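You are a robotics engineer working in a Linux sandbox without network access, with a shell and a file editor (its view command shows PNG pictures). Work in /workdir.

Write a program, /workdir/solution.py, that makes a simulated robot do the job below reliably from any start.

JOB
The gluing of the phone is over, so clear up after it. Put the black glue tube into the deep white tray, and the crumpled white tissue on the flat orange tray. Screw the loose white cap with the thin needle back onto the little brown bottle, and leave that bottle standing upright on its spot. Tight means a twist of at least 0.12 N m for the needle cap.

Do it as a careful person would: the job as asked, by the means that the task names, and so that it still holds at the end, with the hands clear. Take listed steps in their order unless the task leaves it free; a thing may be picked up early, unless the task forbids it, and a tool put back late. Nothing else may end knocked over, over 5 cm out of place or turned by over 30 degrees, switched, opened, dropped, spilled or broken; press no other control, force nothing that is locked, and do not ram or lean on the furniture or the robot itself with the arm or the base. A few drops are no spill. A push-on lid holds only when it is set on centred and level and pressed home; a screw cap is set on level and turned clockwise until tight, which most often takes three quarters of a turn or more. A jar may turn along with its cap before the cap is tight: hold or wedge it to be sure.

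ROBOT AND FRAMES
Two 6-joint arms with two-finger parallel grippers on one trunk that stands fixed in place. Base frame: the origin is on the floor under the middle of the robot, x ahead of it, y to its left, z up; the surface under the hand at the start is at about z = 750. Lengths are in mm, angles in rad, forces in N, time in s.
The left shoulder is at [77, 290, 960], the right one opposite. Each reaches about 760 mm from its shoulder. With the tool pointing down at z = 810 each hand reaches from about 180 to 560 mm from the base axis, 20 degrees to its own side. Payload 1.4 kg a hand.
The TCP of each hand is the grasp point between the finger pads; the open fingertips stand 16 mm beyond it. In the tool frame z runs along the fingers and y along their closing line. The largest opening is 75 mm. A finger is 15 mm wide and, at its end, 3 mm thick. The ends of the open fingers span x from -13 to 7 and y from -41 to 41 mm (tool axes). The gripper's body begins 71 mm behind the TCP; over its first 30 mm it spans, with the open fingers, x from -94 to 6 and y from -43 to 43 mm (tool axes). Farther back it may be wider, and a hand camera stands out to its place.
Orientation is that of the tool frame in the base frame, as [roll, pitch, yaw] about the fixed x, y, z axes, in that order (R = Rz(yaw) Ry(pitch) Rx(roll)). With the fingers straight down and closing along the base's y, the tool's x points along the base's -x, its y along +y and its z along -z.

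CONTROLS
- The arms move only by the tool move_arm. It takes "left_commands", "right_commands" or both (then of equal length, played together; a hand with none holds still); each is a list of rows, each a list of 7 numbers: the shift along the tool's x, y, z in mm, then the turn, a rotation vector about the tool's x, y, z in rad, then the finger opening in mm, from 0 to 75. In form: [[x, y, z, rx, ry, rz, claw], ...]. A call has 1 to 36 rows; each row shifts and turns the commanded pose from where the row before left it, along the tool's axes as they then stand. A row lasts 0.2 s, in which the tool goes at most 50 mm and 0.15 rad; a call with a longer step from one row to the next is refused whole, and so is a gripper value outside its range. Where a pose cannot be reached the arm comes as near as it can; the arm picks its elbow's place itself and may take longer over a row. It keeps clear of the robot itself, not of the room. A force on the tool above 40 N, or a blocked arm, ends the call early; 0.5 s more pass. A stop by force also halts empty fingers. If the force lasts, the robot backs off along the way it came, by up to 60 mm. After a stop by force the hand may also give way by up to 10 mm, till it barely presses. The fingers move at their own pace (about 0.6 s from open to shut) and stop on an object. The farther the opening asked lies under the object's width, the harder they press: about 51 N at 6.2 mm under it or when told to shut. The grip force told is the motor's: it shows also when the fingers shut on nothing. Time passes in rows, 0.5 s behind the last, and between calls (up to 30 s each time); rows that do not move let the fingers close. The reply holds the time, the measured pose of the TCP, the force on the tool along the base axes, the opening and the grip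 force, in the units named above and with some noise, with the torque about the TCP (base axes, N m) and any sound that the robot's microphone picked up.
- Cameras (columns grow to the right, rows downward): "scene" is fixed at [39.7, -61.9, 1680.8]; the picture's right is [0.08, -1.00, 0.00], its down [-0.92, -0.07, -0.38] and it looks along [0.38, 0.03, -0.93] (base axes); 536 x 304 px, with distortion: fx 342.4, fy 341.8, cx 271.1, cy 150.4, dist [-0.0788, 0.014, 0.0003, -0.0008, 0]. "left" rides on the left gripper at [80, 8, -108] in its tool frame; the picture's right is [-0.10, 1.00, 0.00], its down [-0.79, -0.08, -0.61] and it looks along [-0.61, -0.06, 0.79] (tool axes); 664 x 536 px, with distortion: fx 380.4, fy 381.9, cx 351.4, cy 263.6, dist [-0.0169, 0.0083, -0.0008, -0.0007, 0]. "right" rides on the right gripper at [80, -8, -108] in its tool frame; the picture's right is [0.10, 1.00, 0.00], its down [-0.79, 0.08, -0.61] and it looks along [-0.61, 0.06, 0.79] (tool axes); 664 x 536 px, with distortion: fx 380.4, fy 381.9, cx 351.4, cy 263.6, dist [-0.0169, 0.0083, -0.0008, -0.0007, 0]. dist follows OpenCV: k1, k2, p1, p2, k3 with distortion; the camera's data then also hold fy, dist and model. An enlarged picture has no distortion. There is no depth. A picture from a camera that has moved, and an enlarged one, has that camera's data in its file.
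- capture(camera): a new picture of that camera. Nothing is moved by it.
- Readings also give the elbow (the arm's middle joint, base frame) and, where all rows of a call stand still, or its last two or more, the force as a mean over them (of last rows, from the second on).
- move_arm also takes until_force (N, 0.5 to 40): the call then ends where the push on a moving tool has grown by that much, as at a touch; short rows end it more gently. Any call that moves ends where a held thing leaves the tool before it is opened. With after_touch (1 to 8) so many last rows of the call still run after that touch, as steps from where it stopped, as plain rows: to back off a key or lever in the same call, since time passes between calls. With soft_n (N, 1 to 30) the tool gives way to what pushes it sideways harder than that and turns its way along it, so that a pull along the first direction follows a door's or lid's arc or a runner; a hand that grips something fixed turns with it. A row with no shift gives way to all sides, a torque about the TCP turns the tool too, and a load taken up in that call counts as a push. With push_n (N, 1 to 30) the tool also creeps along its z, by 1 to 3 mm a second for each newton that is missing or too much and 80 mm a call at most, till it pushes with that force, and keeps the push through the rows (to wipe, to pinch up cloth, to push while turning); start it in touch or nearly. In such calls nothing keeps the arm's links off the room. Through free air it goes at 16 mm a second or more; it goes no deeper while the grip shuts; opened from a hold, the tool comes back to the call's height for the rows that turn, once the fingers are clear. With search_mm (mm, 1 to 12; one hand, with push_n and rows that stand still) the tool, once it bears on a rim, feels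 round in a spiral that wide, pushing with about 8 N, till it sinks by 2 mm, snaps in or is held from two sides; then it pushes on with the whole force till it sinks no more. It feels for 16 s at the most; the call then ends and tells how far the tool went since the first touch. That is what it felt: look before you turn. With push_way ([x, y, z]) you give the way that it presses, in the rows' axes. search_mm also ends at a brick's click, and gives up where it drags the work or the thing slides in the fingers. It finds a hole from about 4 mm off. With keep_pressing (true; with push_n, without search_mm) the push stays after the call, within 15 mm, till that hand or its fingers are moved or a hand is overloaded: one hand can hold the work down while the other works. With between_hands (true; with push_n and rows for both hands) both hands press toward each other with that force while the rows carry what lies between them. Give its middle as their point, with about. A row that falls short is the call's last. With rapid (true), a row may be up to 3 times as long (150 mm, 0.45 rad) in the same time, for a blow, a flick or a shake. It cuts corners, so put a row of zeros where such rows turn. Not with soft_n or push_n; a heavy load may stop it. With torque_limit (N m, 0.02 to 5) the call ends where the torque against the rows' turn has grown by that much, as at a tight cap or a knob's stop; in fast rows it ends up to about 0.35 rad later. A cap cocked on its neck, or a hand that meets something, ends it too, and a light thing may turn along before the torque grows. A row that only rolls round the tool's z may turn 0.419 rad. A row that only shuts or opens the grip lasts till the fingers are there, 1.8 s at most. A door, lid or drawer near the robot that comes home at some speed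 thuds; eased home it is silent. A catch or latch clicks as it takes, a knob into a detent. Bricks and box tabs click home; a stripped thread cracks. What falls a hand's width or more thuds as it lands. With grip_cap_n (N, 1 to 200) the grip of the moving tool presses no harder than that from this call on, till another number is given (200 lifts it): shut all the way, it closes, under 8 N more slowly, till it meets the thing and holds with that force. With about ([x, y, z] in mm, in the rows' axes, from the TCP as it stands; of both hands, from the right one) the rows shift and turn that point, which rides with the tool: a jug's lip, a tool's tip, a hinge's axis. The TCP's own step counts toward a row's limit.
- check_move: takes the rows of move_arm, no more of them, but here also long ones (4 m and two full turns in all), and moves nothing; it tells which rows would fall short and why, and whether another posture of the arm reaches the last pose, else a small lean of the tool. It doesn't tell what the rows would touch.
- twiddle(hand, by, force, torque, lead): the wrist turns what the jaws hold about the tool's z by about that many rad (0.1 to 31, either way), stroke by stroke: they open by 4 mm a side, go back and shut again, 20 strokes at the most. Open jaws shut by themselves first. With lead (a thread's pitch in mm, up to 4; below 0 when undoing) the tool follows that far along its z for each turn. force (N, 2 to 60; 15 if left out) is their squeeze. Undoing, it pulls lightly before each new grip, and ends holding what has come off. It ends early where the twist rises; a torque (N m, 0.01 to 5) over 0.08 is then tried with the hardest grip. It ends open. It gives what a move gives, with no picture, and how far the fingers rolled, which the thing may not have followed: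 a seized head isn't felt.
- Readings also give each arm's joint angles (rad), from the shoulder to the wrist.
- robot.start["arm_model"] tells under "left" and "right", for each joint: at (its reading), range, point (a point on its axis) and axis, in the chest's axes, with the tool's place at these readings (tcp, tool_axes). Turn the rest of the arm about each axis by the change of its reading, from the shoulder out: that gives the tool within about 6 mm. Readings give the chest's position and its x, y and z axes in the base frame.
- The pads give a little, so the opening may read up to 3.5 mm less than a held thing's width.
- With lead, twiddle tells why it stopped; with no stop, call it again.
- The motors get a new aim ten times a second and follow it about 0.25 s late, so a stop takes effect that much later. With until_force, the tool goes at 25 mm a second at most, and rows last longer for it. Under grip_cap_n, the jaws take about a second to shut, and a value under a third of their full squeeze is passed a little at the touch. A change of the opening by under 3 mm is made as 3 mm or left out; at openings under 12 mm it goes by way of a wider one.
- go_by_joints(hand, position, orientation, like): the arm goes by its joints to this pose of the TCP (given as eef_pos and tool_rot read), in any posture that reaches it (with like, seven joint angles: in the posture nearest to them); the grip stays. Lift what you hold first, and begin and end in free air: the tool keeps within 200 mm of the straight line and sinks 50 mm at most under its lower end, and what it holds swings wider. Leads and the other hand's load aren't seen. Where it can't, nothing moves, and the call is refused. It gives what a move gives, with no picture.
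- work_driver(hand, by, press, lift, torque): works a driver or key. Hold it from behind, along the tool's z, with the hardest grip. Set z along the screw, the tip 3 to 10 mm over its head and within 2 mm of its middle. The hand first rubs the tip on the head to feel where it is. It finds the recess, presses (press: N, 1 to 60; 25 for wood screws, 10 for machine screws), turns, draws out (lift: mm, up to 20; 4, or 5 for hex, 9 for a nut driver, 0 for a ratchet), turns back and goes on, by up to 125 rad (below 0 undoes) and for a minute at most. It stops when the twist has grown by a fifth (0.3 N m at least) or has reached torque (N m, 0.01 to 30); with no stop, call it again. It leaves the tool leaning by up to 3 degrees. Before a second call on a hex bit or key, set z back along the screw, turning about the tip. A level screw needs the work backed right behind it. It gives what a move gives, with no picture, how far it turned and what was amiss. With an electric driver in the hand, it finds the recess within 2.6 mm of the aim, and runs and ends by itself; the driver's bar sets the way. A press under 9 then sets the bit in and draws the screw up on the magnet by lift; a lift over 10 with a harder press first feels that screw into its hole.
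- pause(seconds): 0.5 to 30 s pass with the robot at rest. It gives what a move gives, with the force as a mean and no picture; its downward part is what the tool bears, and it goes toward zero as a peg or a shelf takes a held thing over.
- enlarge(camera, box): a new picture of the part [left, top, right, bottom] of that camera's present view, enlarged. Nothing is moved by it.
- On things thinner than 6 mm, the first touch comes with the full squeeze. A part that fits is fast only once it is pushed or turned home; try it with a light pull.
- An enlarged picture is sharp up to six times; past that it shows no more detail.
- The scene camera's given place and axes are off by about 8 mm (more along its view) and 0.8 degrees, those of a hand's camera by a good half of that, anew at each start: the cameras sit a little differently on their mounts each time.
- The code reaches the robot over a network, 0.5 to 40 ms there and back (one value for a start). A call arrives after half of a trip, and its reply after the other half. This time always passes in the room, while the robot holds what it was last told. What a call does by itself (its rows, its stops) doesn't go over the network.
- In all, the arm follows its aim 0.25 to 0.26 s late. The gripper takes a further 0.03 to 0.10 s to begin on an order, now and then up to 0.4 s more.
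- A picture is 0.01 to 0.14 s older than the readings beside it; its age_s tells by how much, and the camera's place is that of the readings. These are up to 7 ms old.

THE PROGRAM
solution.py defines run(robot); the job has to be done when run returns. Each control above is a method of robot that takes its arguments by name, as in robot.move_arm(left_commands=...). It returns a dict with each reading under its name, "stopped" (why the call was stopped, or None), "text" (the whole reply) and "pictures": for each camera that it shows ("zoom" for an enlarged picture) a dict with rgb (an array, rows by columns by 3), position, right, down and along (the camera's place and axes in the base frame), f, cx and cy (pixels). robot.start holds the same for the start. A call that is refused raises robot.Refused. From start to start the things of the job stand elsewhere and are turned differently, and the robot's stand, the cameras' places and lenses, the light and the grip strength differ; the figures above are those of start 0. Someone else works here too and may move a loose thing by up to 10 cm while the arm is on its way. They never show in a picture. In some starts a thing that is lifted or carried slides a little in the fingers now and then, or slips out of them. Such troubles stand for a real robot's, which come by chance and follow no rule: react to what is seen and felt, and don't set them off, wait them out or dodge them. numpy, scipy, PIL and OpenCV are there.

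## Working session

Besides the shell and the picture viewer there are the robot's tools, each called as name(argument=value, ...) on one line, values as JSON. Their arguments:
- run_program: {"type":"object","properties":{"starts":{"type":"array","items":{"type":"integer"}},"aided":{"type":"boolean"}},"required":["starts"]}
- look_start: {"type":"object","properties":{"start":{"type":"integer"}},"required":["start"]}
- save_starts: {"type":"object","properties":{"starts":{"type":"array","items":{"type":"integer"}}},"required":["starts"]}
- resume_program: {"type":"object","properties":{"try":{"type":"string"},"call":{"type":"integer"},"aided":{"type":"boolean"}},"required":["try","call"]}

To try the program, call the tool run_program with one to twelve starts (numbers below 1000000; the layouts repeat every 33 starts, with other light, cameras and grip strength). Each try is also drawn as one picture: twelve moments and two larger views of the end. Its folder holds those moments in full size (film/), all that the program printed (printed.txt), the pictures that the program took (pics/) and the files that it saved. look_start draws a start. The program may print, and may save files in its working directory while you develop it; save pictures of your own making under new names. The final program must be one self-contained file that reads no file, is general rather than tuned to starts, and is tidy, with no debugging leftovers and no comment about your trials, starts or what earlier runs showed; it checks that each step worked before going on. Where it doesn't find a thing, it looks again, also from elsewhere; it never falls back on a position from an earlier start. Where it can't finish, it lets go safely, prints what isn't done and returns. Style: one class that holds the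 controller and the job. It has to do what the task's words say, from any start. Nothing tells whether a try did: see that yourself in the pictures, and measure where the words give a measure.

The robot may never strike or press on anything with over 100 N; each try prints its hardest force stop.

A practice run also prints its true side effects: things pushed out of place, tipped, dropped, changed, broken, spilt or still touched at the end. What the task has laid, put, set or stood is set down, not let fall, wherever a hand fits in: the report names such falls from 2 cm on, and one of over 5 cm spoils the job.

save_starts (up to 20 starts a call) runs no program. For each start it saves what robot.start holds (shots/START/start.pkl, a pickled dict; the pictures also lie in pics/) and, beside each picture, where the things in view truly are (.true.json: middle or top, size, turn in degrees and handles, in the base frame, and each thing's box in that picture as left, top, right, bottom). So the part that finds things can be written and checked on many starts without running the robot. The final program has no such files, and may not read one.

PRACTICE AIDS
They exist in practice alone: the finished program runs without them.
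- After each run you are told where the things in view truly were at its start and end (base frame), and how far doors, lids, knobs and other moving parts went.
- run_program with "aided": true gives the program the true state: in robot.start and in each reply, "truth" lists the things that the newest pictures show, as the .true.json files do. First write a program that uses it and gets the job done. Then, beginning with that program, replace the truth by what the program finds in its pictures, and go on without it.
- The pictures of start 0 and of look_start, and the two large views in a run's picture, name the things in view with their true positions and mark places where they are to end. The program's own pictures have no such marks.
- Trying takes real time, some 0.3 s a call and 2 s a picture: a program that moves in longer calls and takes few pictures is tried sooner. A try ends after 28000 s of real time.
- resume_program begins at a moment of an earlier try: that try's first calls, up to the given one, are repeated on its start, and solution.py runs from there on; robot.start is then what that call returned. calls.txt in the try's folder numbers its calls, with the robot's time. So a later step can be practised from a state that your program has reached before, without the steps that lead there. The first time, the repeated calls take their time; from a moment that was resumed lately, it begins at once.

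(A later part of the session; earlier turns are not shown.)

```bash
cd /workdir; cat dev/p4_find.py dev/p5_plan.py
```

```text
    # ---------------------------------------------------------------- finding things from above

    def shows(self, view, grid):
        """Which points of this grid are near enough in the picture, and not behind the robot or the hand's load."""
        free = ~self.covered(view, self.solids(view.load.name, view.tool @ view.load.pose) if view.load else ())
        seen = cv2.remap(free.astype(np.uint8), self.project(view, grid).astype(np.float32), None, cv2.INTER_NEAREST) > 0
        eye = view.pose[:3, 3]
        for level in (PLATE.low, PLATE.high):
            seen &= eye[0] + (grid[..., 0] - eye[0]) * max(eye[2] - level, 0) / (eye[2] - grid[..., 2]) > PLATE.front
        return seen & (np.linalg.norm(grid - eye, axis=2) < 620)

    def top_view(self, views, height, middle=(460, 0), half=(350, 480), step=2.0):
        """The pictures laid onto a level this high above the bench, as tones against the bench's own."""
        corner = np.array(middle[:2], float) - half
        xs, ys = (np.arange(0, 2 * half[k], step) + corner[k] for k in (0, 1))
        grid = np.stack([*np.meshgrid(xs, ys), np.full((len(ys), len(xs)), self.bench + height)], -1)
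        layers, lines = [], []
        for view in views:
            seen = self.shows(view, grid)
            if seen.sum() > 200:
                tones = self.sample(self.tones(view, 0.6), self.project(view, grid))
                layers.append(np.ma.array(tones, mask=np.dstack([~seen] * 3)))
                down, right = np.gradient(tones.mean(2), step)
                lines.append(np.ma.array((right + 1j * down) ** 2 / (right ** 2 + down ** 2 + FAINT ** 2), mask=~seen))
        if not layers:
            raise Setback("the place is in no picture")
        layers = np.ma.array(layers)
        for _ in range(3):
            few = layers[:, ::4, ::4]
            layers -= np.ma.median((few - np.ma.median(few, 0)).reshape(len(few), -1, 3), 1).filled(0)[:, None, None]
        tones = np.ma.median(layers, 0)
        seen, grey = ~np.ma.getmaskarray(tones)[..., 0], tones.filled(0).mean(2)
        counts, levels = np.histogram(grey[seen], np.arange(4.0, 5.8, 0.02))
        usual = levels[ndimage.gaussian_filter1d(counts * 1.0, 4).argmax()]
        tones = (tones - np.ma.median(tones[seen & (np.abs(grey - usual) < 0.1)], 0)).filled(0).astype(np.float32)
        lines = np.ma.array(lines)
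        return Bag(tones=tones, lines=lines.mean(0).filled(0), edges=np.abs(lines).mean(0).filled(0), seen=seen, corner=corner, step=step)

    @staticmethod
    def features(top):
        """What each place of a top view looks like, from -1 (not at all) to 1, and 0 where it is not seen."""
        def blur(image, width):
            return cv2.GaussianBlur(image, (0, 0), width / top.step)

        def ramp(image, low, high):
            return blur((2 * np.clip((image - low) / (high - low), 0, 1) - 1) * inner, 1.5)

        inner = cv2.erode(top.seen.astype(np.float32), np.ones((int(12 / top.step) | 1,) * 2))
        grey, (red, green, blue) = top.tones.mean(2), top.tones.transpose(2, 0, 1)
        bluish = blur(blue - red, 1.5)
        rough = blur(np.abs(blur(grey, 1.0) - blur(grey, 3.0)), 2.0)
        tinted = np.maximum(np.abs(bluish), np.abs(blur(red - green, 1.5)))
        ridge = cv2.morphologyEx(grey, cv2.MORPH_TOPHAT, cv2.getStructuringElement(cv2.MORPH_ELLIPSE, (int(10 / top.step) | 1,) * 2))
        dark = ramp(-cv2.morphologyEx(grey, cv2.MORPH_OPEN, np.ones((int(4 / top.step) | 1,) * 2)), 0.35, 0.8)
        orange, pale = ramp(red - green, 0.25, 0.5), ramp(-np.abs(bluish - 0.05) - 0.3 * np.maximum(-grey - 0.45, 0), -0.16, -0.1)
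        return {"ridge": ramp(cv2.dilate(ridge, np.ones((2, 2))), 0.02, 0.06),
                "orange": orange, "dark": np.minimum(dark, -orange), "inked": np.maximum(dark, orange),
                "crumpled": np.minimum(ramp(blur(top.edges, 2.5), 0.15, 0.45), pale), "pale": pale,
                "white": ramp(0.06 - np.abs(bluish - 0.085), 0.0, 0.04),
                "brown": ramp(0.19 - np.abs(bluish + 0.25) - 2 * np.abs(blur(red - green, 1.5) + 0.4 * bluish), 0.0, 0.08),
                "plain": ramp(-tinted - 0.2 * np.maximum(-grey - 0.6, 0), -0.22, -0.12), "rough": ramp(rough, 0.004, 0.016),
                "bare": ramp(-np.maximum(rough / 0.012, tinted / 0.08), -1.3, -0.7), "seen": inner,
                "across": blur(top.lines.real * inner, 1.5) + 1j * blur(top.lines.imag * inner, 1.5)}

    def spot(self, name, views, last=None, count=1):
        """Where these pictures are most like this thing, as (score, pose), the best first: anywhere, or round its last pose."""
        kind, step = KINDS[name], 2.0 if last is None else 1.5
        middle, reach = AREA if last is None else (last[:2, 3], np.array([120, 120]))
        half, found = reach + kind.size[0] / 2 + 20, []
        features = {level: self.features(self.top_view(views, level, middle, half, step)) for level in {mark[1] for mark in kind.marks}}
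        centre, span = np.round(half / step), (reach / step).astype(int)
        before = 0.0 if last is None else self.bearing(last[:3, 0])

        def scores(angle, pixel, span):
            turn = np.array([[np.cos(angle), np.sin(angle)], [-np.sin(angle), np.cos(angle)]]) / step
            total = 0
            for feature, level, weight, points in kind.marks:
                image, pixels = features[level][feature], pixel + points @ turn
                if feature == "across":
                    image = (image * np.exp(-2j * angle)).real.astype(np.float32)
                seen = 1 if last is None else 0.1 + 0.9 * self.slide([(1, features[level]["seen"], pixels)], span)
                total = total + self.slide([(weight, image, pixels)], span) / seen
            return total

        notch = 0.05 if name == WHITE_TRAY else 0.18
        turns = self.wrap(np.arange(0, kind.symmetry, notch), kind.symmetry)
        total = np.array([scores(before + turn, centre, span) for turn in turns])
        if last is not None:
            away = np.linalg.norm(np.indices(total.shape[1:]) - span[0], axis=0) * step
            total -= 0.1 * np.minimum(away / 60, 1) + 0.1 * np.minimum(np.abs(turns), 1)[:, None, None]
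        for _ in range(count):
            k, y, x = np.unravel_index(total.argmax(), total.shape)
            total[:, max(y - 12, 0):y + 13, max(x - 12, 0):x + 13] = -9
            pixel, angle = centre + [x, y] - span, before + turns[k]
            fine = np.array([scores(angle + notch / 6 * k, pixel, 4) for k in range(-4, 5)])
            k, y, x = np.array(ndimage.center_of_mass(np.maximum(fine - fine.max() + 0.015, 0))) - 4
            found.append((float(fine.max()), self.frame([*(middle - half + (pixel + [x, y]) * step), self.bench], UP * (angle + notch / 6 * k))))
        return found

    def spot_cap(self, views, last=None):
        """The loose cap, told from other small things by its needle and strap in the two nearest pictures."""
        best = (0.0, None)
        for _, place in self.spot(NEEDLE_CAP, views, last, 8):
            shown = []
            for view in sorted(views, key=lambda view: np.linalg.norm(view.pose[:3, 3] - place[:3, 3])):
                x, y = self.project(view, place[:3, 3]).astype(int)
                if 20 < x < view.rgb.shape[1] - 20 and y > 20 and self.arms[view.hand].free[y - 15:y + 30, x - 15:x + 15].sum() == 1350:
                    shown.append(view)
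            guesses = [self.resting_cap(place[:3, 3], heading) for heading in np.arange(24) * np.pi / 12]
            fits = [self.find_cap(view, guesses, 8) for view in shown[:2]]
            if fits:
                pose = fits[0][0]
                best = max(best, (np.mean([fit[2] for fit in fits]), self.resting_cap(pose[:3, 3], self.bearing(pose[:3, 2]))),
                           key=lambda found: found[0])
        return best

    def find(self, name, views, last=None):
        score, pose = self.spot_cap(views, last) if name == NEEDLE_CAP else self.spot(name, views, last)[0]
        if last is not None and pose is not None: self.trace("see", name, score, pose, last)  # DBG
        return pose if score > KINDS[name].least else None

    def take_stock(self, views):
        """Finds the things of the job in the pictures of a survey, and marks all else on the bench as clutter."""
        found = {name: self.find(name, views) for name in NAMES}
        self.things, self.lost = {name: pose for name, pose in found.items() if pose is not None}, False
        top = self.top_view(views, 12, AREA[0], AREA[1] + 150)
        features = self.features(top)
        taken = ((features["bare"] <= 0) | (features["inked"] > 0)).astype(np.uint8)
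        places = np.dstack([*np.indices(taken.shape)[::-1] * top.step, taken * 0]) + [*top.corner, self.bench]
        for name, pose in self.things.items():
            taken[self.outside(name, pose, places) < 18] = 0
        taken = cv2.morphologyEx(cv2.morphologyEx(taken, cv2.MORPH_OPEN, np.ones((4, 4))), cv2.MORPH_CLOSE, np.ones((9, 9)))
        free = ndimage.label(cv2.dilate(cv2.morphologyEx(taken, cv2.MORPH_OPEN, np.ones((10, 10))), np.ones((5, 5))) == 0)[0]
        self.clutter = Bag(taken=1.0 * (free != np.bincount(free[free > 0]).argmax()), corner=top.corner, step=top.step)

    def where(self, name):
        if name not in self.things:
            self.lost = True
            raise Setback(f"the {name} is not to be seen")
        return self.things[name]

    def look_round(self, hand, place):
        """Pictures of a place and all round it from well above, with the fingers pointing at it."""
        heading, views = self.bearing(place - self.arms[hand].points[0]), []
        for ahead, aside in ((20, 70), (20, -70), (-90, -70), (-90, 70)):
            target = self.carry(self.frame([*place[:2], self.bench], UP * heading), [ahead, aside, 0])
            target[0] = max(target[0], 250)
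            poses = [self.tool(target, heading, pitch) @ self.frame([0, 0, -(TALLEST + 35) / np.cos(pitch)])
                     for pitch in np.radians(np.arange(0, 51, 10))]
            self.travel(hand, self.above(hand, next((pose for pose in poses if self.reaches(hand, pose)), poses[-1]), 0))
            views.append(self.look(hand))
        return views

    def strayed(self, name, pose, last):
        corners = np.array([[1, 1, 0], [1, -1, 0], [-1, 1, 0], [-1, -1, 0]]) * KINDS[name].size / 2
        return np.linalg.norm(self.carry(pose, corners) - self.carry(last, corners), axis=1).max() > 25

    def see(self, hand, name):
        """Finds a thing anew round its last place, with a wider look if it is hidden or seems to have left it."""
        last, view, (_, level, _, points) = self.where(name), self.look(hand), KINDS[name].marks[0]
        marks = self.carry(last, np.insert(points, 2, level, axis=1))
        pose = self.find(name, [view], last) if self.shows(view, marks[None]).mean() > 0.3 else None
        if pose is None or self.strayed(name, pose, last):
            pose = self.find(name, self.look_round(hand, last[:3, 3]), last)
        if pose is None:
            self.lost = True
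            raise Setback(f"the {name} is no longer where it was")
        self.things[name] = pose

    # ---------------------------------------------------------------- keeping clear

    def outside(self, name, pose, points):
        """How far these points lie outside a thing's footprint."""
        return (np.abs(self.carry(np.linalg.inv(pose), points)[..., :2]) - np.array(KINDS[name].size[:2]) / 2).max(-1)

    def solids(self, name, pose):
        """Points all over a thing at this pose, in convex groups."""
        def rings(*profile):
            return np.concatenate([np.c_[loop(2 * radius, 2 * radius, 12), np.full(12, height)] for radius, height in profile])

        length, width, height = KINDS[name].size
        if name in GRIPS:
            parts = [np.array(list(product(np.linspace(-length / 2, length / 2, 7), (-width / 2, width / 2), (0, height))))]
        else:
            parts = [rings((9.9, -0.3), (9.9, 11), (1, 29)), np.concatenate([TETHER + [0, y, z] for y in (-2, 2) for z in (-1, 1)])]
        if name == BROWN_BOTTLE:
            parts.append(rings((16, -SEATED), (16, -10), (7, 0)))
        return [self.carry(pose, part) for part in parts]

    def hull(self, pose, opening, load=None):
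        """Points all over the hand and its load."""
        points = [(x, side * (opening / 2 + y), z) for z, back, thick in FINGER for side in (-1, 1)
                  for x, wide in ((7, 0.5), (back / 3, 1), (back, 0.5)) for y in (0, max(3, wide * thick))]
        points += product((6, -44, -94), (-60, -20, 20, 60), (-65,))
        points += product((30, 72, 104), (-25, 0, 25), (-104, -138))
        points += product((-10,), (-30, 30), (-170, -240))
        return np.concatenate([self.carry(pose, points), *(self.solids(load.name, pose @ load.pose) if load else ())])

    def risk(self, points, skip=(), clutter=CLUTTER):
        """By how much, all told, these points come too near to what stands on the bench."""
        heights = np.zeros(len(points))
        if self.clutter:
            cells = (points[:, 1::-1] - self.clutter.corner[::-1]) / self.clutter.step
            heights = clutter * ndimage.map_coordinates(self.clutter.taken, cells.T, order=0, mode="nearest")
        over = (points[:, 0] < PLATE.front + MARGIN) & (points[:, 2] > PLATE.low - MARGIN)
        heights = np.where(over, PLATE.high + MARGIN - self.bench, heights * (points[:, 0] > PLATE.front + 20))
        for name, pose in self.things.items():
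            if name not in skip:
                outside = self.outside(name, pose, points)
                near = (outside < MARGIN) & ((outside > -MARGIN - 7) | (name != WHITE_TRAY))
                heights = np.maximum(heights, near * (KINDS[name].size[2] + MARGIN))
        return np.maximum(heights + self.bench - points[:, 2], 0).sum()

    def raised(self, hand, pose, height):
        """The pose lifted, and drawn in toward the shoulder as far as the arm needs, or else with the fingers swung out."""
        inward = (self.arms[hand].points[0] - pose[:3, 3]) * [1, 1, 0]
        inward /= np.linalg.norm(inward)
        for swing, back in product((0, 0.12, 0.25), range(0, 300, 10)):
            lifted = self.frame(pose[:3, 3] + inward * back + UP * height, np.cross(UP, inward) * swing) @ self.frame(turn=pose[:3, :3])
            if self.reaches(hand, lifted):
                return lifted
        raise Setback(f"the {hand} arm does not reach above {pose[:3, 3].round()}")

    def is_clear(self, hand, pose):
        arm = self.arms[hand]
        return not self.risk(self.hull(pose, arm.opening, arm.load), [arm.load and arm.load.name], TALLEST)

    def above(self, hand, pose, height):
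        """The pose lifted by this much, or as much more as keeps the hand clear."""
        while height < TALLEST + 20 and not self.is_clear(hand, self.raised(hand, pose, height)):
            height += 15
        return self.raised(hand, pose, height)

    def travel(self, hand, goal, pace=1.0):
        """Up, across and down to a pose, no higher than needed."""
        here, start, end = self.true_tool(hand), self.joints(hand), self.solve_or_fail(hand, goal)
        for level in max(here[2, 3], goal[2, 3]) + np.arange(0, 210, 15):
            tops = [self.solve_or_fail(hand, self.raised(hand, pose, level - pose[2, 3])) if level > pose[2, 3] + 5 else angles
                    for pose, angles in ((here, start), (goal, end))]
            across = self.between(hand, *tops)
            if level > self.bench + TALLEST + 60 or all(self.is_clear(hand, self.true_tool(hand, angles)) for angles in across[:-1]):
                break
        self.follow(hand, self.between(hand, start, tops[0]) + across + self.between(hand, tops[1], end), pace=pace, rest=1)

    # ---------------------------------------------------------------- the tube and the tissue

    def stance(self, hand, name, places, hold, skip):
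        """The best reachable way to have the fingers round this thing at one of these (cost, pose), as (cost, tool, pose)."""
        grip, (pitch, short), options, shoulder = GRIPS[name], hold, [], self.arms[hand].points[0]
        for roll in np.radians([0, 8, -8, 15, -15]) if name == TUBE else [0]:
            held = self.tool([0, 0, 0], 0, pitch, roll)
            held[:3, 3] = self.carry(held, [-2, 0, -8]) * [1, 1, 0] + [-short, 0, 2 - self.hull(held, grip.wide)[:12, 2].min()]
            for (cost, place), flip in product(places, (0, np.pi)):
                pose = place @ self.frame(turn=UP * flip) @ held
                if abs(self.wrap(self.heading(pose) - self.bearing(place[:3, 3] - shoulder))) < 2.1:
                    options.append((cost + 4 * abs(pitch) + short / 10 + 12 * abs(roll), pose, place))
        best = (40, None)
        for cost, pose, place in sorted(options, key=lambda option: option[0]):
            if cost < best[0] and self.reaches(hand, self.shifted(pose, 25 * UP), pose):
                points = np.concatenate([self.hull(pose, grip.wide), *self.solids(name, self.shifted(place, UP))])
                best = min(best, (cost + self.risk(points, skip) / 20, pose, place), key=lambda option: option[0])
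        return best if best[0] < 40 else None

    def turned(self, name, pose):
        """The ways in which this thing may be taken to lie, as (cost, pose). The tissue is nearly round."""
        turns = np.radians(np.arange(-45, 46, 15)) if name == TISSUE else [0]
        return [(3 * np.sin(turn) ** 2, pose @ self.frame(turn=UP * turn)) for turn in turns]

    def berths(self, name, tray):
        """Where this thing may be laid in its tray, as (cost, pose)."""
        if name == TISSUE:
            return [(cost + abs(x) / 8, pose) for x in (0, 14, -14)
                    for cost, pose in self.turned(name, self.where(tray) @ self.frame([x, 0, 0]))]
        places = [(abs(x) / 15 + abs(y) / 10 + abs(turn) / 10, self.where(tray) @ self.frame([x, y, 3], UP * np.radians(turn)))
                  for x, y, turn in product((0, 12, -12, 22, -22), (0, 10, -10, 20, -20), (0, 8, -8, 16, -16, 24, -24))]
        return [(cost, pose) for cost, pose in places if self.outside(tray, self.things[tray], self.solids(name, pose)[0]).max() < -12]

    def stale(self, name, hand, hold):
        """A cost on ways that have been tried before, so that a new try differs from the last."""
        return self.tried[name, hand] + 2 * self.tried[name, hand, hold]

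    def berthing(self, hand, name, tray, hold):
        return self.stance(hand, name, self.berths(name, tray), hold, [name, tray if name == TISSUE else None])

    def route(self, name, tray, pose, hands=HANDS):
        """The best way for one hand to take this thing from this pose to its tray, as (cost, hand, hold, tool)."""
        ways = []
        for hand, hold in product(hands, GRIPS[name].holds):
            if not ways or 8 * abs(hold[0]) + hold[1] / 5 < min(way[0] for way in ways):
                take = self.stance(hand, name, self.turned(name, pose), hold, [name])
                lay = take and self.berthing(hand, name, tray, hold)
                if lay:
                    ways.append((take[0] + lay[0] + self.stale(name, hand, hold), hand, hold, take[1]))
        return min(ways, key=lambda way: way[0], default=None)

    def first_leg(self, name):
        """The best way to take up a thing that no one hand can bring to its tray."""
        takes = [(self.stance(hand, name, self.turned(name, self.where(name)), hold, [name]), hand, hold)
                 for hand, hold in product(HANDS, GRIPS[name].holds)]
        ways = [(take[0] + self.stale(name, hand, hold), hand, hold, take[1]) for take, hand, hold in takes if take]
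        if not ways:
            raise Setback(f"the {name} is out of reach")
        return min(ways, key=lambda way: way[0])

    def bare_places(self, hand, shoulder, half):
        """Poses that face away from this shoulder with so much bare bench round them, as (cost, pose), the nearest first."""
        places, here = [], self.true_tool(hand)[:3, 3]
        patch = list(product(*(np.linspace(-reach, reach, reach // 8 + 1) for reach in half), (1,)))
        for x, y in product(range(260, 620, 30), range(-240, 241, 30)):
            place = np.array([x, y, self.bench])
            pose = self.frame(place, UP * self.bearing(place - shoulder))
            if not self.risk(self.carry(pose, patch), [self.arms[hand].load.name]):
                places.append((np.linalg.norm(place - here) / 100, pose))
        return sorted(places, key=lambda place: place[0])

    def relay(self, hand, name, tray, hold):
        """A bare place where this hand can lay the thing down for the other one to take it to its tray."""
        other, ways = HANDS[hand == "left"], []
        for place in self.bare_places(hand, self.arms[other].points[0], (90, 45)):
            lay = self.stance(hand, name, [place], hold, [name])
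            onward = lay and self.route(name, tray, place[1], [other])
            if onward:
                ways.append((lay[0] + onward[0], *lay[1:]))
            if len(ways) == 4:
                break
        return min(ways, key=lambda way: way[0], default=None)

    def close_in(self, hand, name, pose, heights):
        """Brings the hand toward a pose at this thing, which it looks at from each height. Returns the pose, corrected."""
        for height in heights:
            last = self.where(name)
            self.travel(hand, self.above(hand, pose, height))
            self.see(hand, name)
            if self.strayed(name, self.things[name], last):
                raise Setback(f"the {name} has been moved")
            pose = self.things[name] @ np.linalg.inv(last) @ pose
        return pose

    def holds(self, hand):
        """Whether the fingers press on something. The hanging tissue is too soft to be felt, so only a look can miss it."""
        load = self.arms[hand].load
        return load and load.name == TISSUE or self.state[hand + "_gripper_force"] > 1.2 and self.state[hand + "_opening"] > 8

    def pick(self, name, tray):
        grip = GRIPS[name]
        _, hand, hold, pose = self.route(name, tray, self.where(name)) or self.first_leg(name)
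        self.trace("pick", hand, hold, pose)  # DBG
        self.tried.update([(name, hand), (name, hand, hold)])
        self.make_way(hand)
        self.arms[hand].opening = grip.wide
        pose = self.close_in(hand, name, pose, (115, 40 + 50 * abs(hold[0])))
        sight = pose[:3, 3] - (self.true_tool(hand) @ self.arms[hand].mount)[:3, 3]
        self.travel(hand, self.shifted(pose, 28 * UP), pace=0.5)
        self.settle(hand, self.shifted(pose, 28 * UP), 1.5)
        self.line(hand, self.shifted(pose, 7 * UP), pace=0.25, rest=1)
        self.touch(hand)
        # The touch tells the true level, and so how far along the line of sight the thing lies.
        shift = sight * (self.true_tool(hand)[2, 3] + 2 - pose[2, 3]) / sight[2]
        pose, lying = self.shifted(pose, shift), self.shifted(self.things[name], shift)
        self.line(hand, pose, pace=0.2, rest=1)
        self.grip(hand, grip.shut, grip_cap_n=grip.squeeze)
        self.trace("grip", hand)  # DBG
        if not self.holds(hand):
            raise Setback(f"the fingers missed the {name}")
        self.arms[hand].load = Bag(name=name, pose=np.linalg.inv(pose) @ lying, hold=hold, home=pose)
        self.line(hand, self.raised(hand, pose, 25), pace=0.3, rest=1)
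        return hand

    def lay(self, hand, pose):
        """Sets the load down from above this pose and lets go."""
        arm = self.arms[hand]
        name, grip = arm.load.name, GRIPS.get(arm.load.name, Bag(loose=CAP_WIDE, above=0))
        self.travel(hand, self.raised(hand, pose, 42))
        self.line(hand, self.shifted(pose, 22 * UP), pace=0.4)
        self.line(hand, self.shifted(pose, 10 * UP), pace=0.25, rest=1)
        self.touch(hand)
        self.trace("touch", hand)  # DBG
        if grip.above:
            self.line(hand, self.shifted(self.true_tool(hand), grip.above * UP), pace=0.2, rest=1)
        lying, arm.load = self.true_tool(hand) @ arm.load.pose, None
        self.fallen.discard(name)
        heading = self.bearing(lying[:3, 0])
        self.things[name], self.strap = self.frame([*lying[:2, 3], self.bench], UP * heading), heading + np.pi
        if name == NEEDLE_CAP:
            self.things[name] = self.resting_cap(lying[:3, 3], heading)
        for opening in np.linspace(self.state[hand + "_opening"], grip.loose, 4)[1:]:
            self.grip(hand, opening)
        self.withdraw(hand)

    def withdraw(self, hand, height=100):
        here = self.true_tool(hand)
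        self.line(hand, self.raised(hand, here, 30), pace=0.3)
        self.line(hand, self.raised(hand, here, height), pace=0.7, rest=1)

    def put(self, hand, name, tray):
        load = self.arms[hand].load
        if not self.holds(hand):
            raise Setback(f"the {name} has slipped out")
        way = self.berthing(hand, name, tray, load.hold)
        self.trace("put", way)  # DBG
        if way:
            height = max(45, self.bench + 165 - (way[1] @ self.arms[hand].mount)[2, 3])
            pose = self.close_in(hand, tray, way[1], [height])
        else:
            way = self.relay(hand, name, tray, load.hold)
            self.trace("relay", way)  # DBG
            pose = way[1] if way else load.home
        self.lay(hand, pose)

    def lies_in(self, name, tray):
        """Whether the thing, by its last sighting, lies wholly inside the white tray or mainly on the orange one."""
        points = self.solids(name, self.where(name))[0] if name == TUBE else self.where(name)[:3, 3]
        return self.outside(tray, self.where(tray), points).max() < (-2 if name == TUBE else -20)

    def bring(self, name, tray):
        """One try at bringing a thing to its tray. Tells whether it is there."""
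        if not self.holder() and name not in self.fallen and self.lies_in(name, tray):
            return True
        hand = self.holder() or self.pick(name, tray)
        self.put(hand, name, tray)
        self.see(hand, name)
        if self.outside(tray, self.things[tray], self.things[name][:3, 3]) < 30:
            self.see(hand, tray)
        return self.lies_in(name, tray)

    def holder(self):
        return next((hand for hand in HANDS if self.arms[hand].load), None)
```

```bash
cd /workdir; cat dev/p6_cap.py dev/p7_job.py dev/main.py
```

```text
    # ---------------------------------------------------------------- the cap

    def arc(self, hand, held, point):
        """The longest run of reachable tool poses that turn the held cap clockwise, upright at this point."""
        poses = [self.frame(point, -UP * turn) @ np.linalg.inv(held) for turn in np.arange(36) * np.pi / 18]
        runs = [[]]
        for pose, reached in zip(poses * 2, [self.reaches(hand, pose) for pose in poses] * 2):
            if reached:
                runs[-1].append(pose)
            else:
                runs.append([])
        return max(runs, key=len)

    def pinch(self, cap, heading, pitch, depth):
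        """The tool pose that has the cap's skirt between the fingertips, which reach this far below the middle of its foot."""
        pose = self.tool([0, 0, 0], heading, pitch)
        lowest = self.hull(pose, CAP_WIDE)[:12, 2].min()
        pose[:3, 3] = self.carry(cap, [0, 0, 5]) - self.carry(pose, [1.5, 0, 11])
        pose[2, 3] = cap[2, 3] - depth - lowest
        return pose

    def see_loose_cap(self, hand, level=None):
        """Finds the cap anew from near by, at this level if that is known."""
        last = self.where(NEEDLE_CAP)
        view, heading = self.zoom(hand, self.carry(last, [-6, 0, 8]), 80), self.bearing(last[:3, 2])
        guesses = [self.shifted(self.resting_cap(last[:3, 3], heading + turn), UP * (last[2, 3] - self.resting_cap((0, 0), 0)[2, 3]))
                   for turn in np.radians([0, 10, -10])]
        pose, share, score = self.find_cap(view, guesses, 15, hidden=self.covered(view))
        self.trace("loose", view, [(CAP, pose)], pose, share, score)  # DBG
        if share < 0.55 or score < KINDS[NEEDLE_CAP].least:
            self.see(hand, NEEDLE_CAP)
            raise Setback("the cap has been moved")
        place = self.on_level(view, self.project(view, pose[:3, 3]), level or pose[2, 3])
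        self.things[NEEDLE_CAP] = self.frame(place, self.resting_cap((0, 0), self.bearing(pose[:3, 2]))[:3, :3])

    def cap_ways(self, cap, most):
        """The ways to take a cap at this pose with at most this tilt, as (cost, hand, flip, pitch, whether it can go on so)."""
        neck, ways = self.where(BROWN_BOTTLE)[:3, 3] + 49 * UP, []
        for hand in HANDS:
            options = []
            for flip, pitch in product((0, np.pi), np.radians(np.arange(-13, 40, 5))):
                pose = self.pinch(cap, self.bearing(cap[:3, 2]) + flip, pitch, -1.2)
                tilt = np.arccos(-pose[:3, 2] @ cap[:3, 2])
                if tilt < most and self.reaches(hand, pose, self.shifted(pose, 25 * UP)):
                    cost = 6 * tilt + self.risk(self.hull(pose, CAP_WIDE + 6), [NEEDLE_CAP]) / 10 + self.stale(NEEDLE_CAP, hand, pitch)
                    options.append((cost, flip, pitch, tilt, np.linalg.inv(pose) @ cap))
            upright = len(self.arc(hand, np.linalg.inv(self.pinch(np.eye(4), 0, 0, 0)), neck)) if options else 0
            for cost, flip, pitch, tilt, held in sorted(options, key=lambda option: option[0])[:4]:
                run = len(self.arc(hand, held, neck))
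                direct = min(run, upright) > 3 and tilt < ASLANT - 0.1
                ways.append((cost - (run / 12 + upright / 4) * direct, hand, flip, pitch, direct))
        return ways

    def cap_berth(self, hand):
        """A tool pose that lays the held cap on a bare place from which it can be taken nearly upright."""
        load = self.arms[hand].load
        heading = self.bearing((self.true_tool(hand) @ load.pose)[:3, 0])
        for turn, (_, place) in product((0, 0.5, -0.5, 1, -1, 1.6, -1.6, 2.3, -2.3), self.bare_places(hand, np.zeros(3), (64, 64))):
            cap = self.resting_cap(place[:3, 3], heading + turn)
            pose = cap @ np.linalg.inv(load.pose)
            if self.reaches(hand, pose, self.shifted(pose, 25 * UP)) and not self.risk(self.hull(pose, CAP_WIDE), [NEEDLE_CAP]):
                if any(cost < -2 for cost, *_ in self.cap_ways(cap, 0.2)):
                    return pose
        return load.home

    def take_cap(self):
        ways = self.cap_ways(self.where(NEEDLE_CAP), 0.9)
        if not ways:
            raise Setback("the cap is out of reach")
        _, hand, flip, pitch, _ = min(ways)

        def aim():
            return self.pinch(self.things[NEEDLE_CAP], self.bearing(self.things[NEEDLE_CAP][:3, 2]) + flip, pitch, -1.2)

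        self.trace("pick", hand, pitch, aim())  # DBG
        self.tried.update([(NEEDLE_CAP, hand), (NEEDLE_CAP, hand, pitch)])
        self.make_way(hand)
        self.arms[hand].opening = CAP_WIDE
        self.travel(hand, self.raised(hand, aim(), 90))
        for height, pace in ((45, 0.4), (18, 0.4), (2, 0.2)):
            self.see_loose_cap(hand)
            self.line(hand, self.raised(hand, aim(), height), pace=pace, rest=1)
        self.touch(hand)
        level = self.hull(self.true_tool(hand), CAP_WIDE)[:12, 2].min() + CAP_RISE
        self.line(hand, self.shifted(self.true_tool(hand), 4 * UP), pace=0.15, rest=1)
        self.see_loose_cap(hand, level)
        self.shut_on_cap(hand, aim())
        self.arms[hand].load = Bag(name=NEEDLE_CAP, pose=np.linalg.inv(aim()) @ self.things[NEEDLE_CAP], home=aim())
        self.line(hand, self.raised(hand, aim(), 25), pace=0.3, rest=1)
        return hand

    def shut_on_cap(self, hand, pose):
        self.settle(hand, pose, 0.6)
        self.trace("aim", self.offset(hand, pose))  # DBG
        if np.linalg.norm(self.offset(hand, pose)) > 3:
            raise Setback("the fingers do not get round the cap")
        self.grip(hand, 25)
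        self.grip(hand, 0, grip_cap_n=200)
        self.trace("grip", hand)  # DBG
        if not 14 < self.state[hand + "_opening"] < 21:
            raise Setback("the fingers missed the cap")

    def see_held_cap(self, hand, view, tilts):
        """Where the cap sits in the fingers, in which it may have slid or tipped."""
        load = self.arms[hand].load
        guesses = [view.tool @ self.frame([0, 0, 11], [0, tilt, 0]) @ self.frame([0, 0, -11]) @ load.pose for tilt in np.radians(tilts)]
        pose, share, score = self.find_cap(view, guesses, 8, (3, 1.5, 5, 0.03, 0.1), self.covered(view))
        self.trace("held", view, [(CAP, pose)], (np.linalg.inv(view.tool) @ pose)[:3, 2:].T.ravel(), share, score)  # DBG
        if share < 0.6 or not self.holds(hand):
            raise BadHold("the cap is not seen to sit well in the fingers")
        load.pose = np.linalg.inv(view.tool) @ pose
        if -load.pose[2, 2] < np.cos(ASLANT):
            raise BadHold("the cap sits aslant in the fingers")
        return pose

    def see_bottle(self, hand, view, cap, reach):
        """The standing bottle in this enlarged picture, beside or under a cap at this pose."""
        last = self.where(BROWN_BOTTLE)
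        pose, share, score = self.find_bottle(view, last[:3, 3], reach, self.covered(view, self.solids(NEEDLE_CAP, cap)))
        self.trace("bottle", view, [(BOTTLE, pose)], pose[:3, 3], share, score)  # DBG
        if share < 0.6 or score < 0.9:
            self.line(hand, self.raised(hand, self.true_tool(hand), max(self.bench + 130 - view.tool[2, 3], 0)), pace=0.5, rest=1)
            self.see(hand, BROWN_BOTTLE)
            raise Setback("the bottle has been moved")
        self.things[BROWN_BOTTLE] = self.frame(pose[:3, 3])
        return pose

    def set_cap_on(self, hand):
        load = self.arms[hand].load
        self.see_held_cap(hand, self.zoom(hand, self.carry(self.true_tool(hand), [0, 0, 6]), 70), range(-20, 21, 4))
        neck = self.where(BROWN_BOTTLE)[:3, 3] + 49 * UP
        run = self.arc(hand, load.pose, neck)
        if len(run) < 3:
            raise BadHold(f"the {hand} hand does not reach the bottle")
        turn = self.bearing((run[1] @ load.pose)[:3, 0])
        self.strap = turn + np.pi

        def aim(gap):
            return self.frame(neck + shifts[0] + gap * UP, UP * turn) @ np.linalg.inv(load.pose)

        # The picture tells least about the way along its view, so that is where the neck is sought after a miss.
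        shifts = list(np.outer([0, 0, -1.1, 1.1, -2, 2], np.cross(run[1][:3, 1], UP)))
        self.travel(hand, self.raised(hand, aim(0), 38), pace=0.7)
        for gap in (18, 8, *[2.5] * 22):
            cap = self.true_tool(hand) @ load.pose
            view = self.zoom(hand, (self.carry(cap, 15 * UP) + neck - 25 * UP) / 2, 80 + (cap[2, 3] - neck[2]) / 2)
            cap = self.see_held_cap(hand, view, (0, 4, -4, 8, -8))
            neck = self.carry(self.see_bottle(hand, view, cap, 12), 49 * UP)
            aside, over = np.linalg.norm((cap[:3, 3] - neck - shifts[0])[:2]), cap[2, 3] - neck[2]
            self.trace("over", cap[:3, 3] - neck, np.degrees(np.arccos(cap[2, 2])))  # DBG
            if over < -1.6 and aside < 4:
                break
            if over < 0.8:
                self.inch(hand, self.shifted(self.true_tool(hand), 4 * UP))
                shifts = shifts[1:] + shifts[:1] if aside < 1 else shifts
            if 0.8 < over < 4.5 and aside < 0.9 and cap[2, 2] > 0.999:
                self.inch(hand, aim(-5))
            else:
                self.settle(hand, aim(gap), 0.5)
        else:
            self.line(hand, self.shifted(self.true_tool(hand), 20 * UP), pace=0.3, rest=1)
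            raise BadHold("the cap does not go over the neck")
        self.stand, self.arms[hand].load = self.things[BROWN_BOTTLE][:3, 3], None
        del self.things[NEEDLE_CAP]
        self.stroke(hand, cap)

    def turning(self, hand, cap, most):
        """Tool poses that turn the cap clockwise about its upright axis, as far as the arm reaches."""
        here, poses = self.true_tool(hand), []
        for turn in np.arange(0.1, most, 0.1):
            poses.append(self.frame(cap[:3, 3], -UP * turn) @ self.frame(-cap[:3, 3]) @ here)
            if not self.reaches(hand, poses[-1]):
                return poses[:-1]
        return poses

    def stroke(self, hand, cap):
        """Turns the gripped cap on the standing bottle, which a light push keeps from turning along."""
        before = self.heading(self.true_tool(hand))
        try:
            postures = self.postures(hand, self.turning(hand, cap, 4.2))
            self.follow(hand, [self.joints(hand)], pace=0.1, rest=1, press=PRESS)
            self.follow(hand, postures, rest=1, press=PRESS)
        finally:
            self.strap += self.heading(self.true_tool(hand)) - before
        self.trace("stroke", np.degrees(self.wrap(self.heading(self.true_tool(hand)) - before + 2.5) - 2.5))  # DBG
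        self.relax(hand)

    def see_strap(self, view, cap):
        """Corrects the way that the strap is thought to point, where the picture clearly shows it elsewhere."""
        small = self.shrunk(view, min(1.0, 3.0 / self.scale(view, cap[:3, 3])))
        strap, ways = self.cap_maps(small, self.scale(small, cap[:3, 3]))[1], self.strap + np.arange(72) * np.pi / 36
        points = np.array([self.carry(self.frame(cap[:3, 3], UP * (way + np.pi)), TETHER[1:]) for way in ways])
        scores = self.sample(cv2.copyMakeBorder(strap * ~self.covered(small), 1, 1, 1, 1, cv2.BORDER_CONSTANT),
                             self.project(small, points) + 1).mean(1)
        self.trace("strap", scores[0], scores.max(), np.degrees(self.wrap(ways[scores.argmax()] - self.strap)))  # DBG
        if scores.max() > scores[0] + 0.3:
            self.strap = ways[scores.argmax()]

    def see_capped(self, hand, reach=8):
        """The cap on the bottle, which stands or hangs from this hand, and how high its foot is above the bottle's."""
        load = self.arms[hand].load
        if load:
            guess = self.true_tool(hand) @ load.pose
            self.strap = self.bearing(-guess[:3, 0])
        else:
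            guess = self.where(BROWN_BOTTLE) @ self.frame(SEATED * UP, UP * (self.strap + np.pi))
        view = self.zoom(hand, self.carry(guess, -5 * UP), 85)
        if load:
            bottle = self.find_bottle(view, self.carry(guess, -SEATED * UP), reach, self.covered(view, self.solids(NEEDLE_CAP, guess)), 0.1)[0]
        else:
            bottle = self.see_bottle(hand, view, guess, reach)
        cap, share = self.fit(view, CAP, bottle @ self.frame(44 * UP), (0.7, 0.7, 3, 0.03, 0.03), self.covered(view))
        self.see_strap(view, cap)
        seat = (np.linalg.inv(bottle) @ cap)[:3, 3]
        self.trace("capped", view, [(CAP, cap), (BOTTLE, bottle)], seat, share, np.degrees(self.wrap(self.strap)), (np.linalg.inv(view.tool) @ cap)[:3, 2:].T.ravel())  # DBG
        if share < 0.5 or np.linalg.norm(seat[:2]) > 2.5 or seat[2] > 47.5:
            self.lost = True
            raise Setback("the cap is not seen on the bottle")
        if load:
            cap = bottle @ self.frame(seat[2] * UP, UP * (self.strap + np.pi))
            load.pose = np.linalg.inv(view.tool) @ cap
            return cap, seat[2]
        return self.frame(cap[:3, 3], UP * (self.strap + np.pi)), seat[2]

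    def grip_capped(self):
        """Grips the cap on the bottle from above, with the strap between the fingers and ahead of them if that can be."""
        cap, options = self.frame(self.where(BROWN_BOTTLE)[:3, 3] + 44 * UP), []
        for hand in HANDS:
            run = self.arc(hand, np.linalg.inv(self.pinch(np.eye(4), 0, 0, 0)), cap[:3, 3])
            for k, pose in enumerate(run[1:], 1):
                off = abs(self.wrap(self.heading(pose) - self.strap))
                if min(off, np.pi - off) < 0.5:
                    cost = k - len(run) + 12 * (off > 1) + 4 * min(off, np.pi - off) + 8 * self.arms[hand].parked
                    options.append((cost, hand, self.heading(pose), off < 1))
        if not options:
            raise Setback("no hand can grip the cap on the bottle")
        _, hand, heading, ahead = min(options)
        self.make_way(hand)
        self.arms[hand].opening = 36
        self.travel(hand, self.raised(hand, self.pinch(cap, heading, 0, 0), 44))
        for height in (14, 5):
            cap = self.see_capped(hand, 12)[0]
            if abs(self.wrap(heading - self.strap - np.pi * (not ahead))) > 0.75:
                raise Setback("the strap points another way than thought")
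            self.line(hand, self.shifted(self.pinch(cap, heading, 0, 0), height * UP), pace=0.3, rest=1)
        cap = self.see_capped(hand)[0]
        self.shut_on_cap(hand, self.pinch(cap, heading, 0, 0))
        return hand, ahead

    def screw_down(self):
        """Turns the cap until it is all but down, then lifts the bottle by it."""
        for _ in range(8):
            hand, ahead = self.grip_capped()
            cap, height = self.see_capped(hand)
            if height > SEATED + 0.9 or not ahead:
                self.stroke(hand, cap)
                cap, height = self.see_capped(hand)
            if ahead and height < SEATED + 1.6:
                here = self.true_tool(hand)
                self.arms[hand].load = Bag(name=BROWN_BOTTLE, pose=np.linalg.inv(here) @ cap, home=here)
                self.line(hand, self.raised(hand, here, 15), pace=0.2, rest=1)
                self.see_capped(hand)
                return hand
            self.release_cap(hand)
        raise Setback("the cap does not go down")

    def release_cap(self, hand):
        self.relax(hand)
        self.grip(hand, 36)
        self.withdraw(hand, 46)

    def clasp(self, hand, cap):
        """The level tool pose that has the foot of the bottle that hangs from this cap between the fingers."""
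        heading = self.bearing(cap[:3, 3] - self.arms[hand].points[0])
        return self.tool(self.carry(cap, (15 - SEATED) * UP), heading, np.pi / 2) @ self.frame([0, 0, -2])

    def meeting(self, hand):
        """Where this hand can turn the bottle's cap while the other holds the bottle, which neither it nor the strap meets."""
        helper, load, here = HANDS[hand == "left"], self.arms[hand].load, self.things[BROWN_BOTTLE][:3, 3]
        side = self.arms[hand].side
        middle = np.array([330, 200 * side, self.bench])
        for share, height in product(np.linspace(0, 1, 5), (115, 140, 165, 190)):
            cap = self.frame(here + share * (middle - here) + (height + SEATED) * UP)
            clasp = self.clasp(helper, cap)
            cap = cap @ self.frame(turn=UP * (self.heading(clasp) + np.pi - 1.15 * side + WRING / 2))
            poses = [cap @ self.frame(turn=-UP * angle) @ np.linalg.inv(load.pose) for angle in (-0.1, 0, WRING / 2)]
            approach = [clasp @ self.frame([0, 0, z]) for z in (5, -55)]
            if self.reaches(hand, *poses) and self.reaches(helper, *approach) and not any(
                    self.risk(self.hull(pose, 60), [BROWN_BOTTLE]) for pose in approach):
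                return poses[1]
        raise Setback("the hands cannot meet at the bottle")

    def wring(self, hand, helper):
        """One stroke of the cap against the helper's hold. The friction in the two readings of the twist cancels out."""
        clasp = self.clasp(helper, self.see_capped(hand)[0])
        self.line(helper, clasp, pace=0.3, rest=1)
        self.line(helper, clasp, pace=0.3, rest=1)
        self.grip(helper, 38)
        self.grip(helper, 0, grip_cap_n=45)
        self.trace("grip", helper)  # DBG
        if not 25 < self.state[helper + "_opening"] < 34:
            raise Setback("the fingers missed the bottle")
        for pose in self.turning(hand, self.true_tool(hand) @ self.arms[hand].load.pose, WRING):
            self.line(hand, pose, pace=0.5, rest=2)
            self.twist = max(self.twist, (self.state[hand + "_torque"][2] - self.state[helper + "_torque"][2]) / 2)
            if self.twist > TWIST:
                break
        self.trace("twist", self.twist, self.state[hand + "_torque"], self.state[helper + "_torque"])  # DBG
        self.grip(helper, 60)

    def tighten(self, hand):
        """The other hand holds the hanging bottle while its cap is turned until the twist has risen."""
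        helper, start = HANDS[hand == "left"], self.meeting(hand)
        self.travel(hand, start, pace=0.7)
        clasp = self.clasp(helper, self.see_capped(hand)[0])
        ready = clasp @ self.frame([0, 0, -55])
        entry = self.tool(ready[:3, 3] + 70 * UP - 70 * clasp[:3, 2], self.heading(clasp), 0.8)
        self.arms[helper].opening = 60
        self.swing(helper, entry)
        self.swing(helper, ready)
        try:
            for _ in range(6):
                self.wring(hand, helper)
                self.line(helper, ready, pace=0.4, rest=1)
                self.line(hand, start, pace=0.7, rest=1)
                if self.twist > TWIST:
                    break
        except (Setback, self.robot.Refused):
            self.grip(helper, 60)
            self.line(helper, ready, pace=0.4)
            raise
        finally:
            self.swing(helper, entry)
            self.park(helper)

    def stand_bottle(self, hand):
        """Sets the bottle back on its spot."""
        load, place = self.arms[hand].load, self.things[BROWN_BOTTLE][:3, 3]
        self.make_way(hand)
        if np.linalg.norm(place - self.stand) < 40:
            place = self.stand
        self.see_capped(hand)
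        now = self.heading(self.true_tool(hand))
        run = self.arc(hand, load.pose, place + SEATED * UP)
        if not run:
            raise Setback("the bottle's spot is out of reach")
        pose = min(run, key=lambda pose: abs(self.wrap(self.heading(pose) - now)) +
                   self.risk(self.solids(NEEDLE_CAP, pose @ load.pose)[1], [BROWN_BOTTLE]) / 20)
        self.travel(hand, self.raised(hand, pose, 25), pace=0.7)
        self.line(hand, self.shifted(pose, 7 * UP), pace=0.2, rest=1)
        self.touch(hand)
        self.trace("touch", hand)  # DBG
        self.strap = self.bearing(-(self.true_tool(hand) @ load.pose)[:3, 0])
        self.things[BROWN_BOTTLE], self.arms[hand].load = self.frame(place), None
        self.release_cap(hand)

    def cap_bottle(self):
        """One try at capping the bottle, from wherever the last one ended. Tells whether it is done."""
        hand = self.holder() or (NEEDLE_CAP in self.things and self.take_cap())
        if hand and self.arms[hand].load.name == NEEDLE_CAP:
            self.twist = 0.0
            self.set_cap_on(hand)
            self.release_cap(hand)
        hand = self.holder() or self.screw_down()
        if self.twist < TWIST:
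            self.tighten(hand)
        self.stand_bottle(hand)
        return self.see_capped(hand)[1] < SEATED + 1.2 and self.twist > 0.7 * TWIST

    # ---------------------------------------------------------------- the job

    def recover(self, empty=False):
        """After a setback: notes what has slipped out and clears the hands, also of their loads if asked or a thing is lost."""
        for hand in HANDS:
            arm = self.arms[hand]
            if arm.load and self.holds(hand):
                if empty or self.lost:
                    self.lay(hand, self.cap_berth(hand) if arm.load.name == NEEDLE_CAP and not self.lost else arm.load.home)
            elif not arm.parked:
                if arm.load:
                    self.things[arm.load.name][:2, 3] = self.true_tool(hand)[:2, 3]
                    self.fallen.add(arm.load.name)
                arm.load = None
                self.relax(hand)
                self.grip(hand, max(arm.opening, 48))
                self.withdraw(hand, max(40, self.bench + 130 - self.true_tool(hand)[2, 3]))

    def persist(self, step, *arguments, tries=9):
        """Repeats a step until it tells that it is done. After every third setback it starts afresh with empty hands."""
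        trouble = None
        for count in range(tries):
            try:
                if trouble:
                    self.recover(isinstance(trouble, BadHold) or count % 3 == 0)
                trouble = None
                if step(*arguments):
                    return True
            except (Setback, self.robot.Refused) as setback:
                print(f"Setback: {setback}")
                trouble = setback
        return False

    def prepare(self):
        views = [self.view_of(hand, self.robot.start["pictures"][hand]) for hand in HANDS] + self.survey()
        self.calibrate(views)
        self.take_stock(views)
        self.trace("stock", views)  # DBG
        return True

    def attend(self, step, *arguments):
        """A step of the job, after a new survey if a thing has been lost."""
        if self.lost:
            self.take_stock(self.survey())
        return step(*arguments)

    def clear_hands(self):
        self.recover(empty=True)
        return True

    def retire(self):
        for hand in HANDS:
            self.park(hand)
        return True

    def work(self):
        steps = {"the glue tube is not in the white tray": (self.bring, TUBE, WHITE_TRAY),
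                 "the tissue is not on the orange tray": (self.bring, TISSUE, ORANGE_TRAY),
                 "the cap is not tight on the standing bottle": (self.cap_bottle,)}
        ready, undone = self.persist(self.prepare, tries=3), []
        for words, step in steps.items():
            if not (ready and self.persist(self.attend, *step)):
                undone.append(words)
                ready = ready and self.persist(self.clear_hands, tries=3)
        self.persist(self.retire, tries=3)
        print("Not done: " + "; ".join(undone) if undone else "Done.")


def run(robot):
    ClearUp(robot).work()
```

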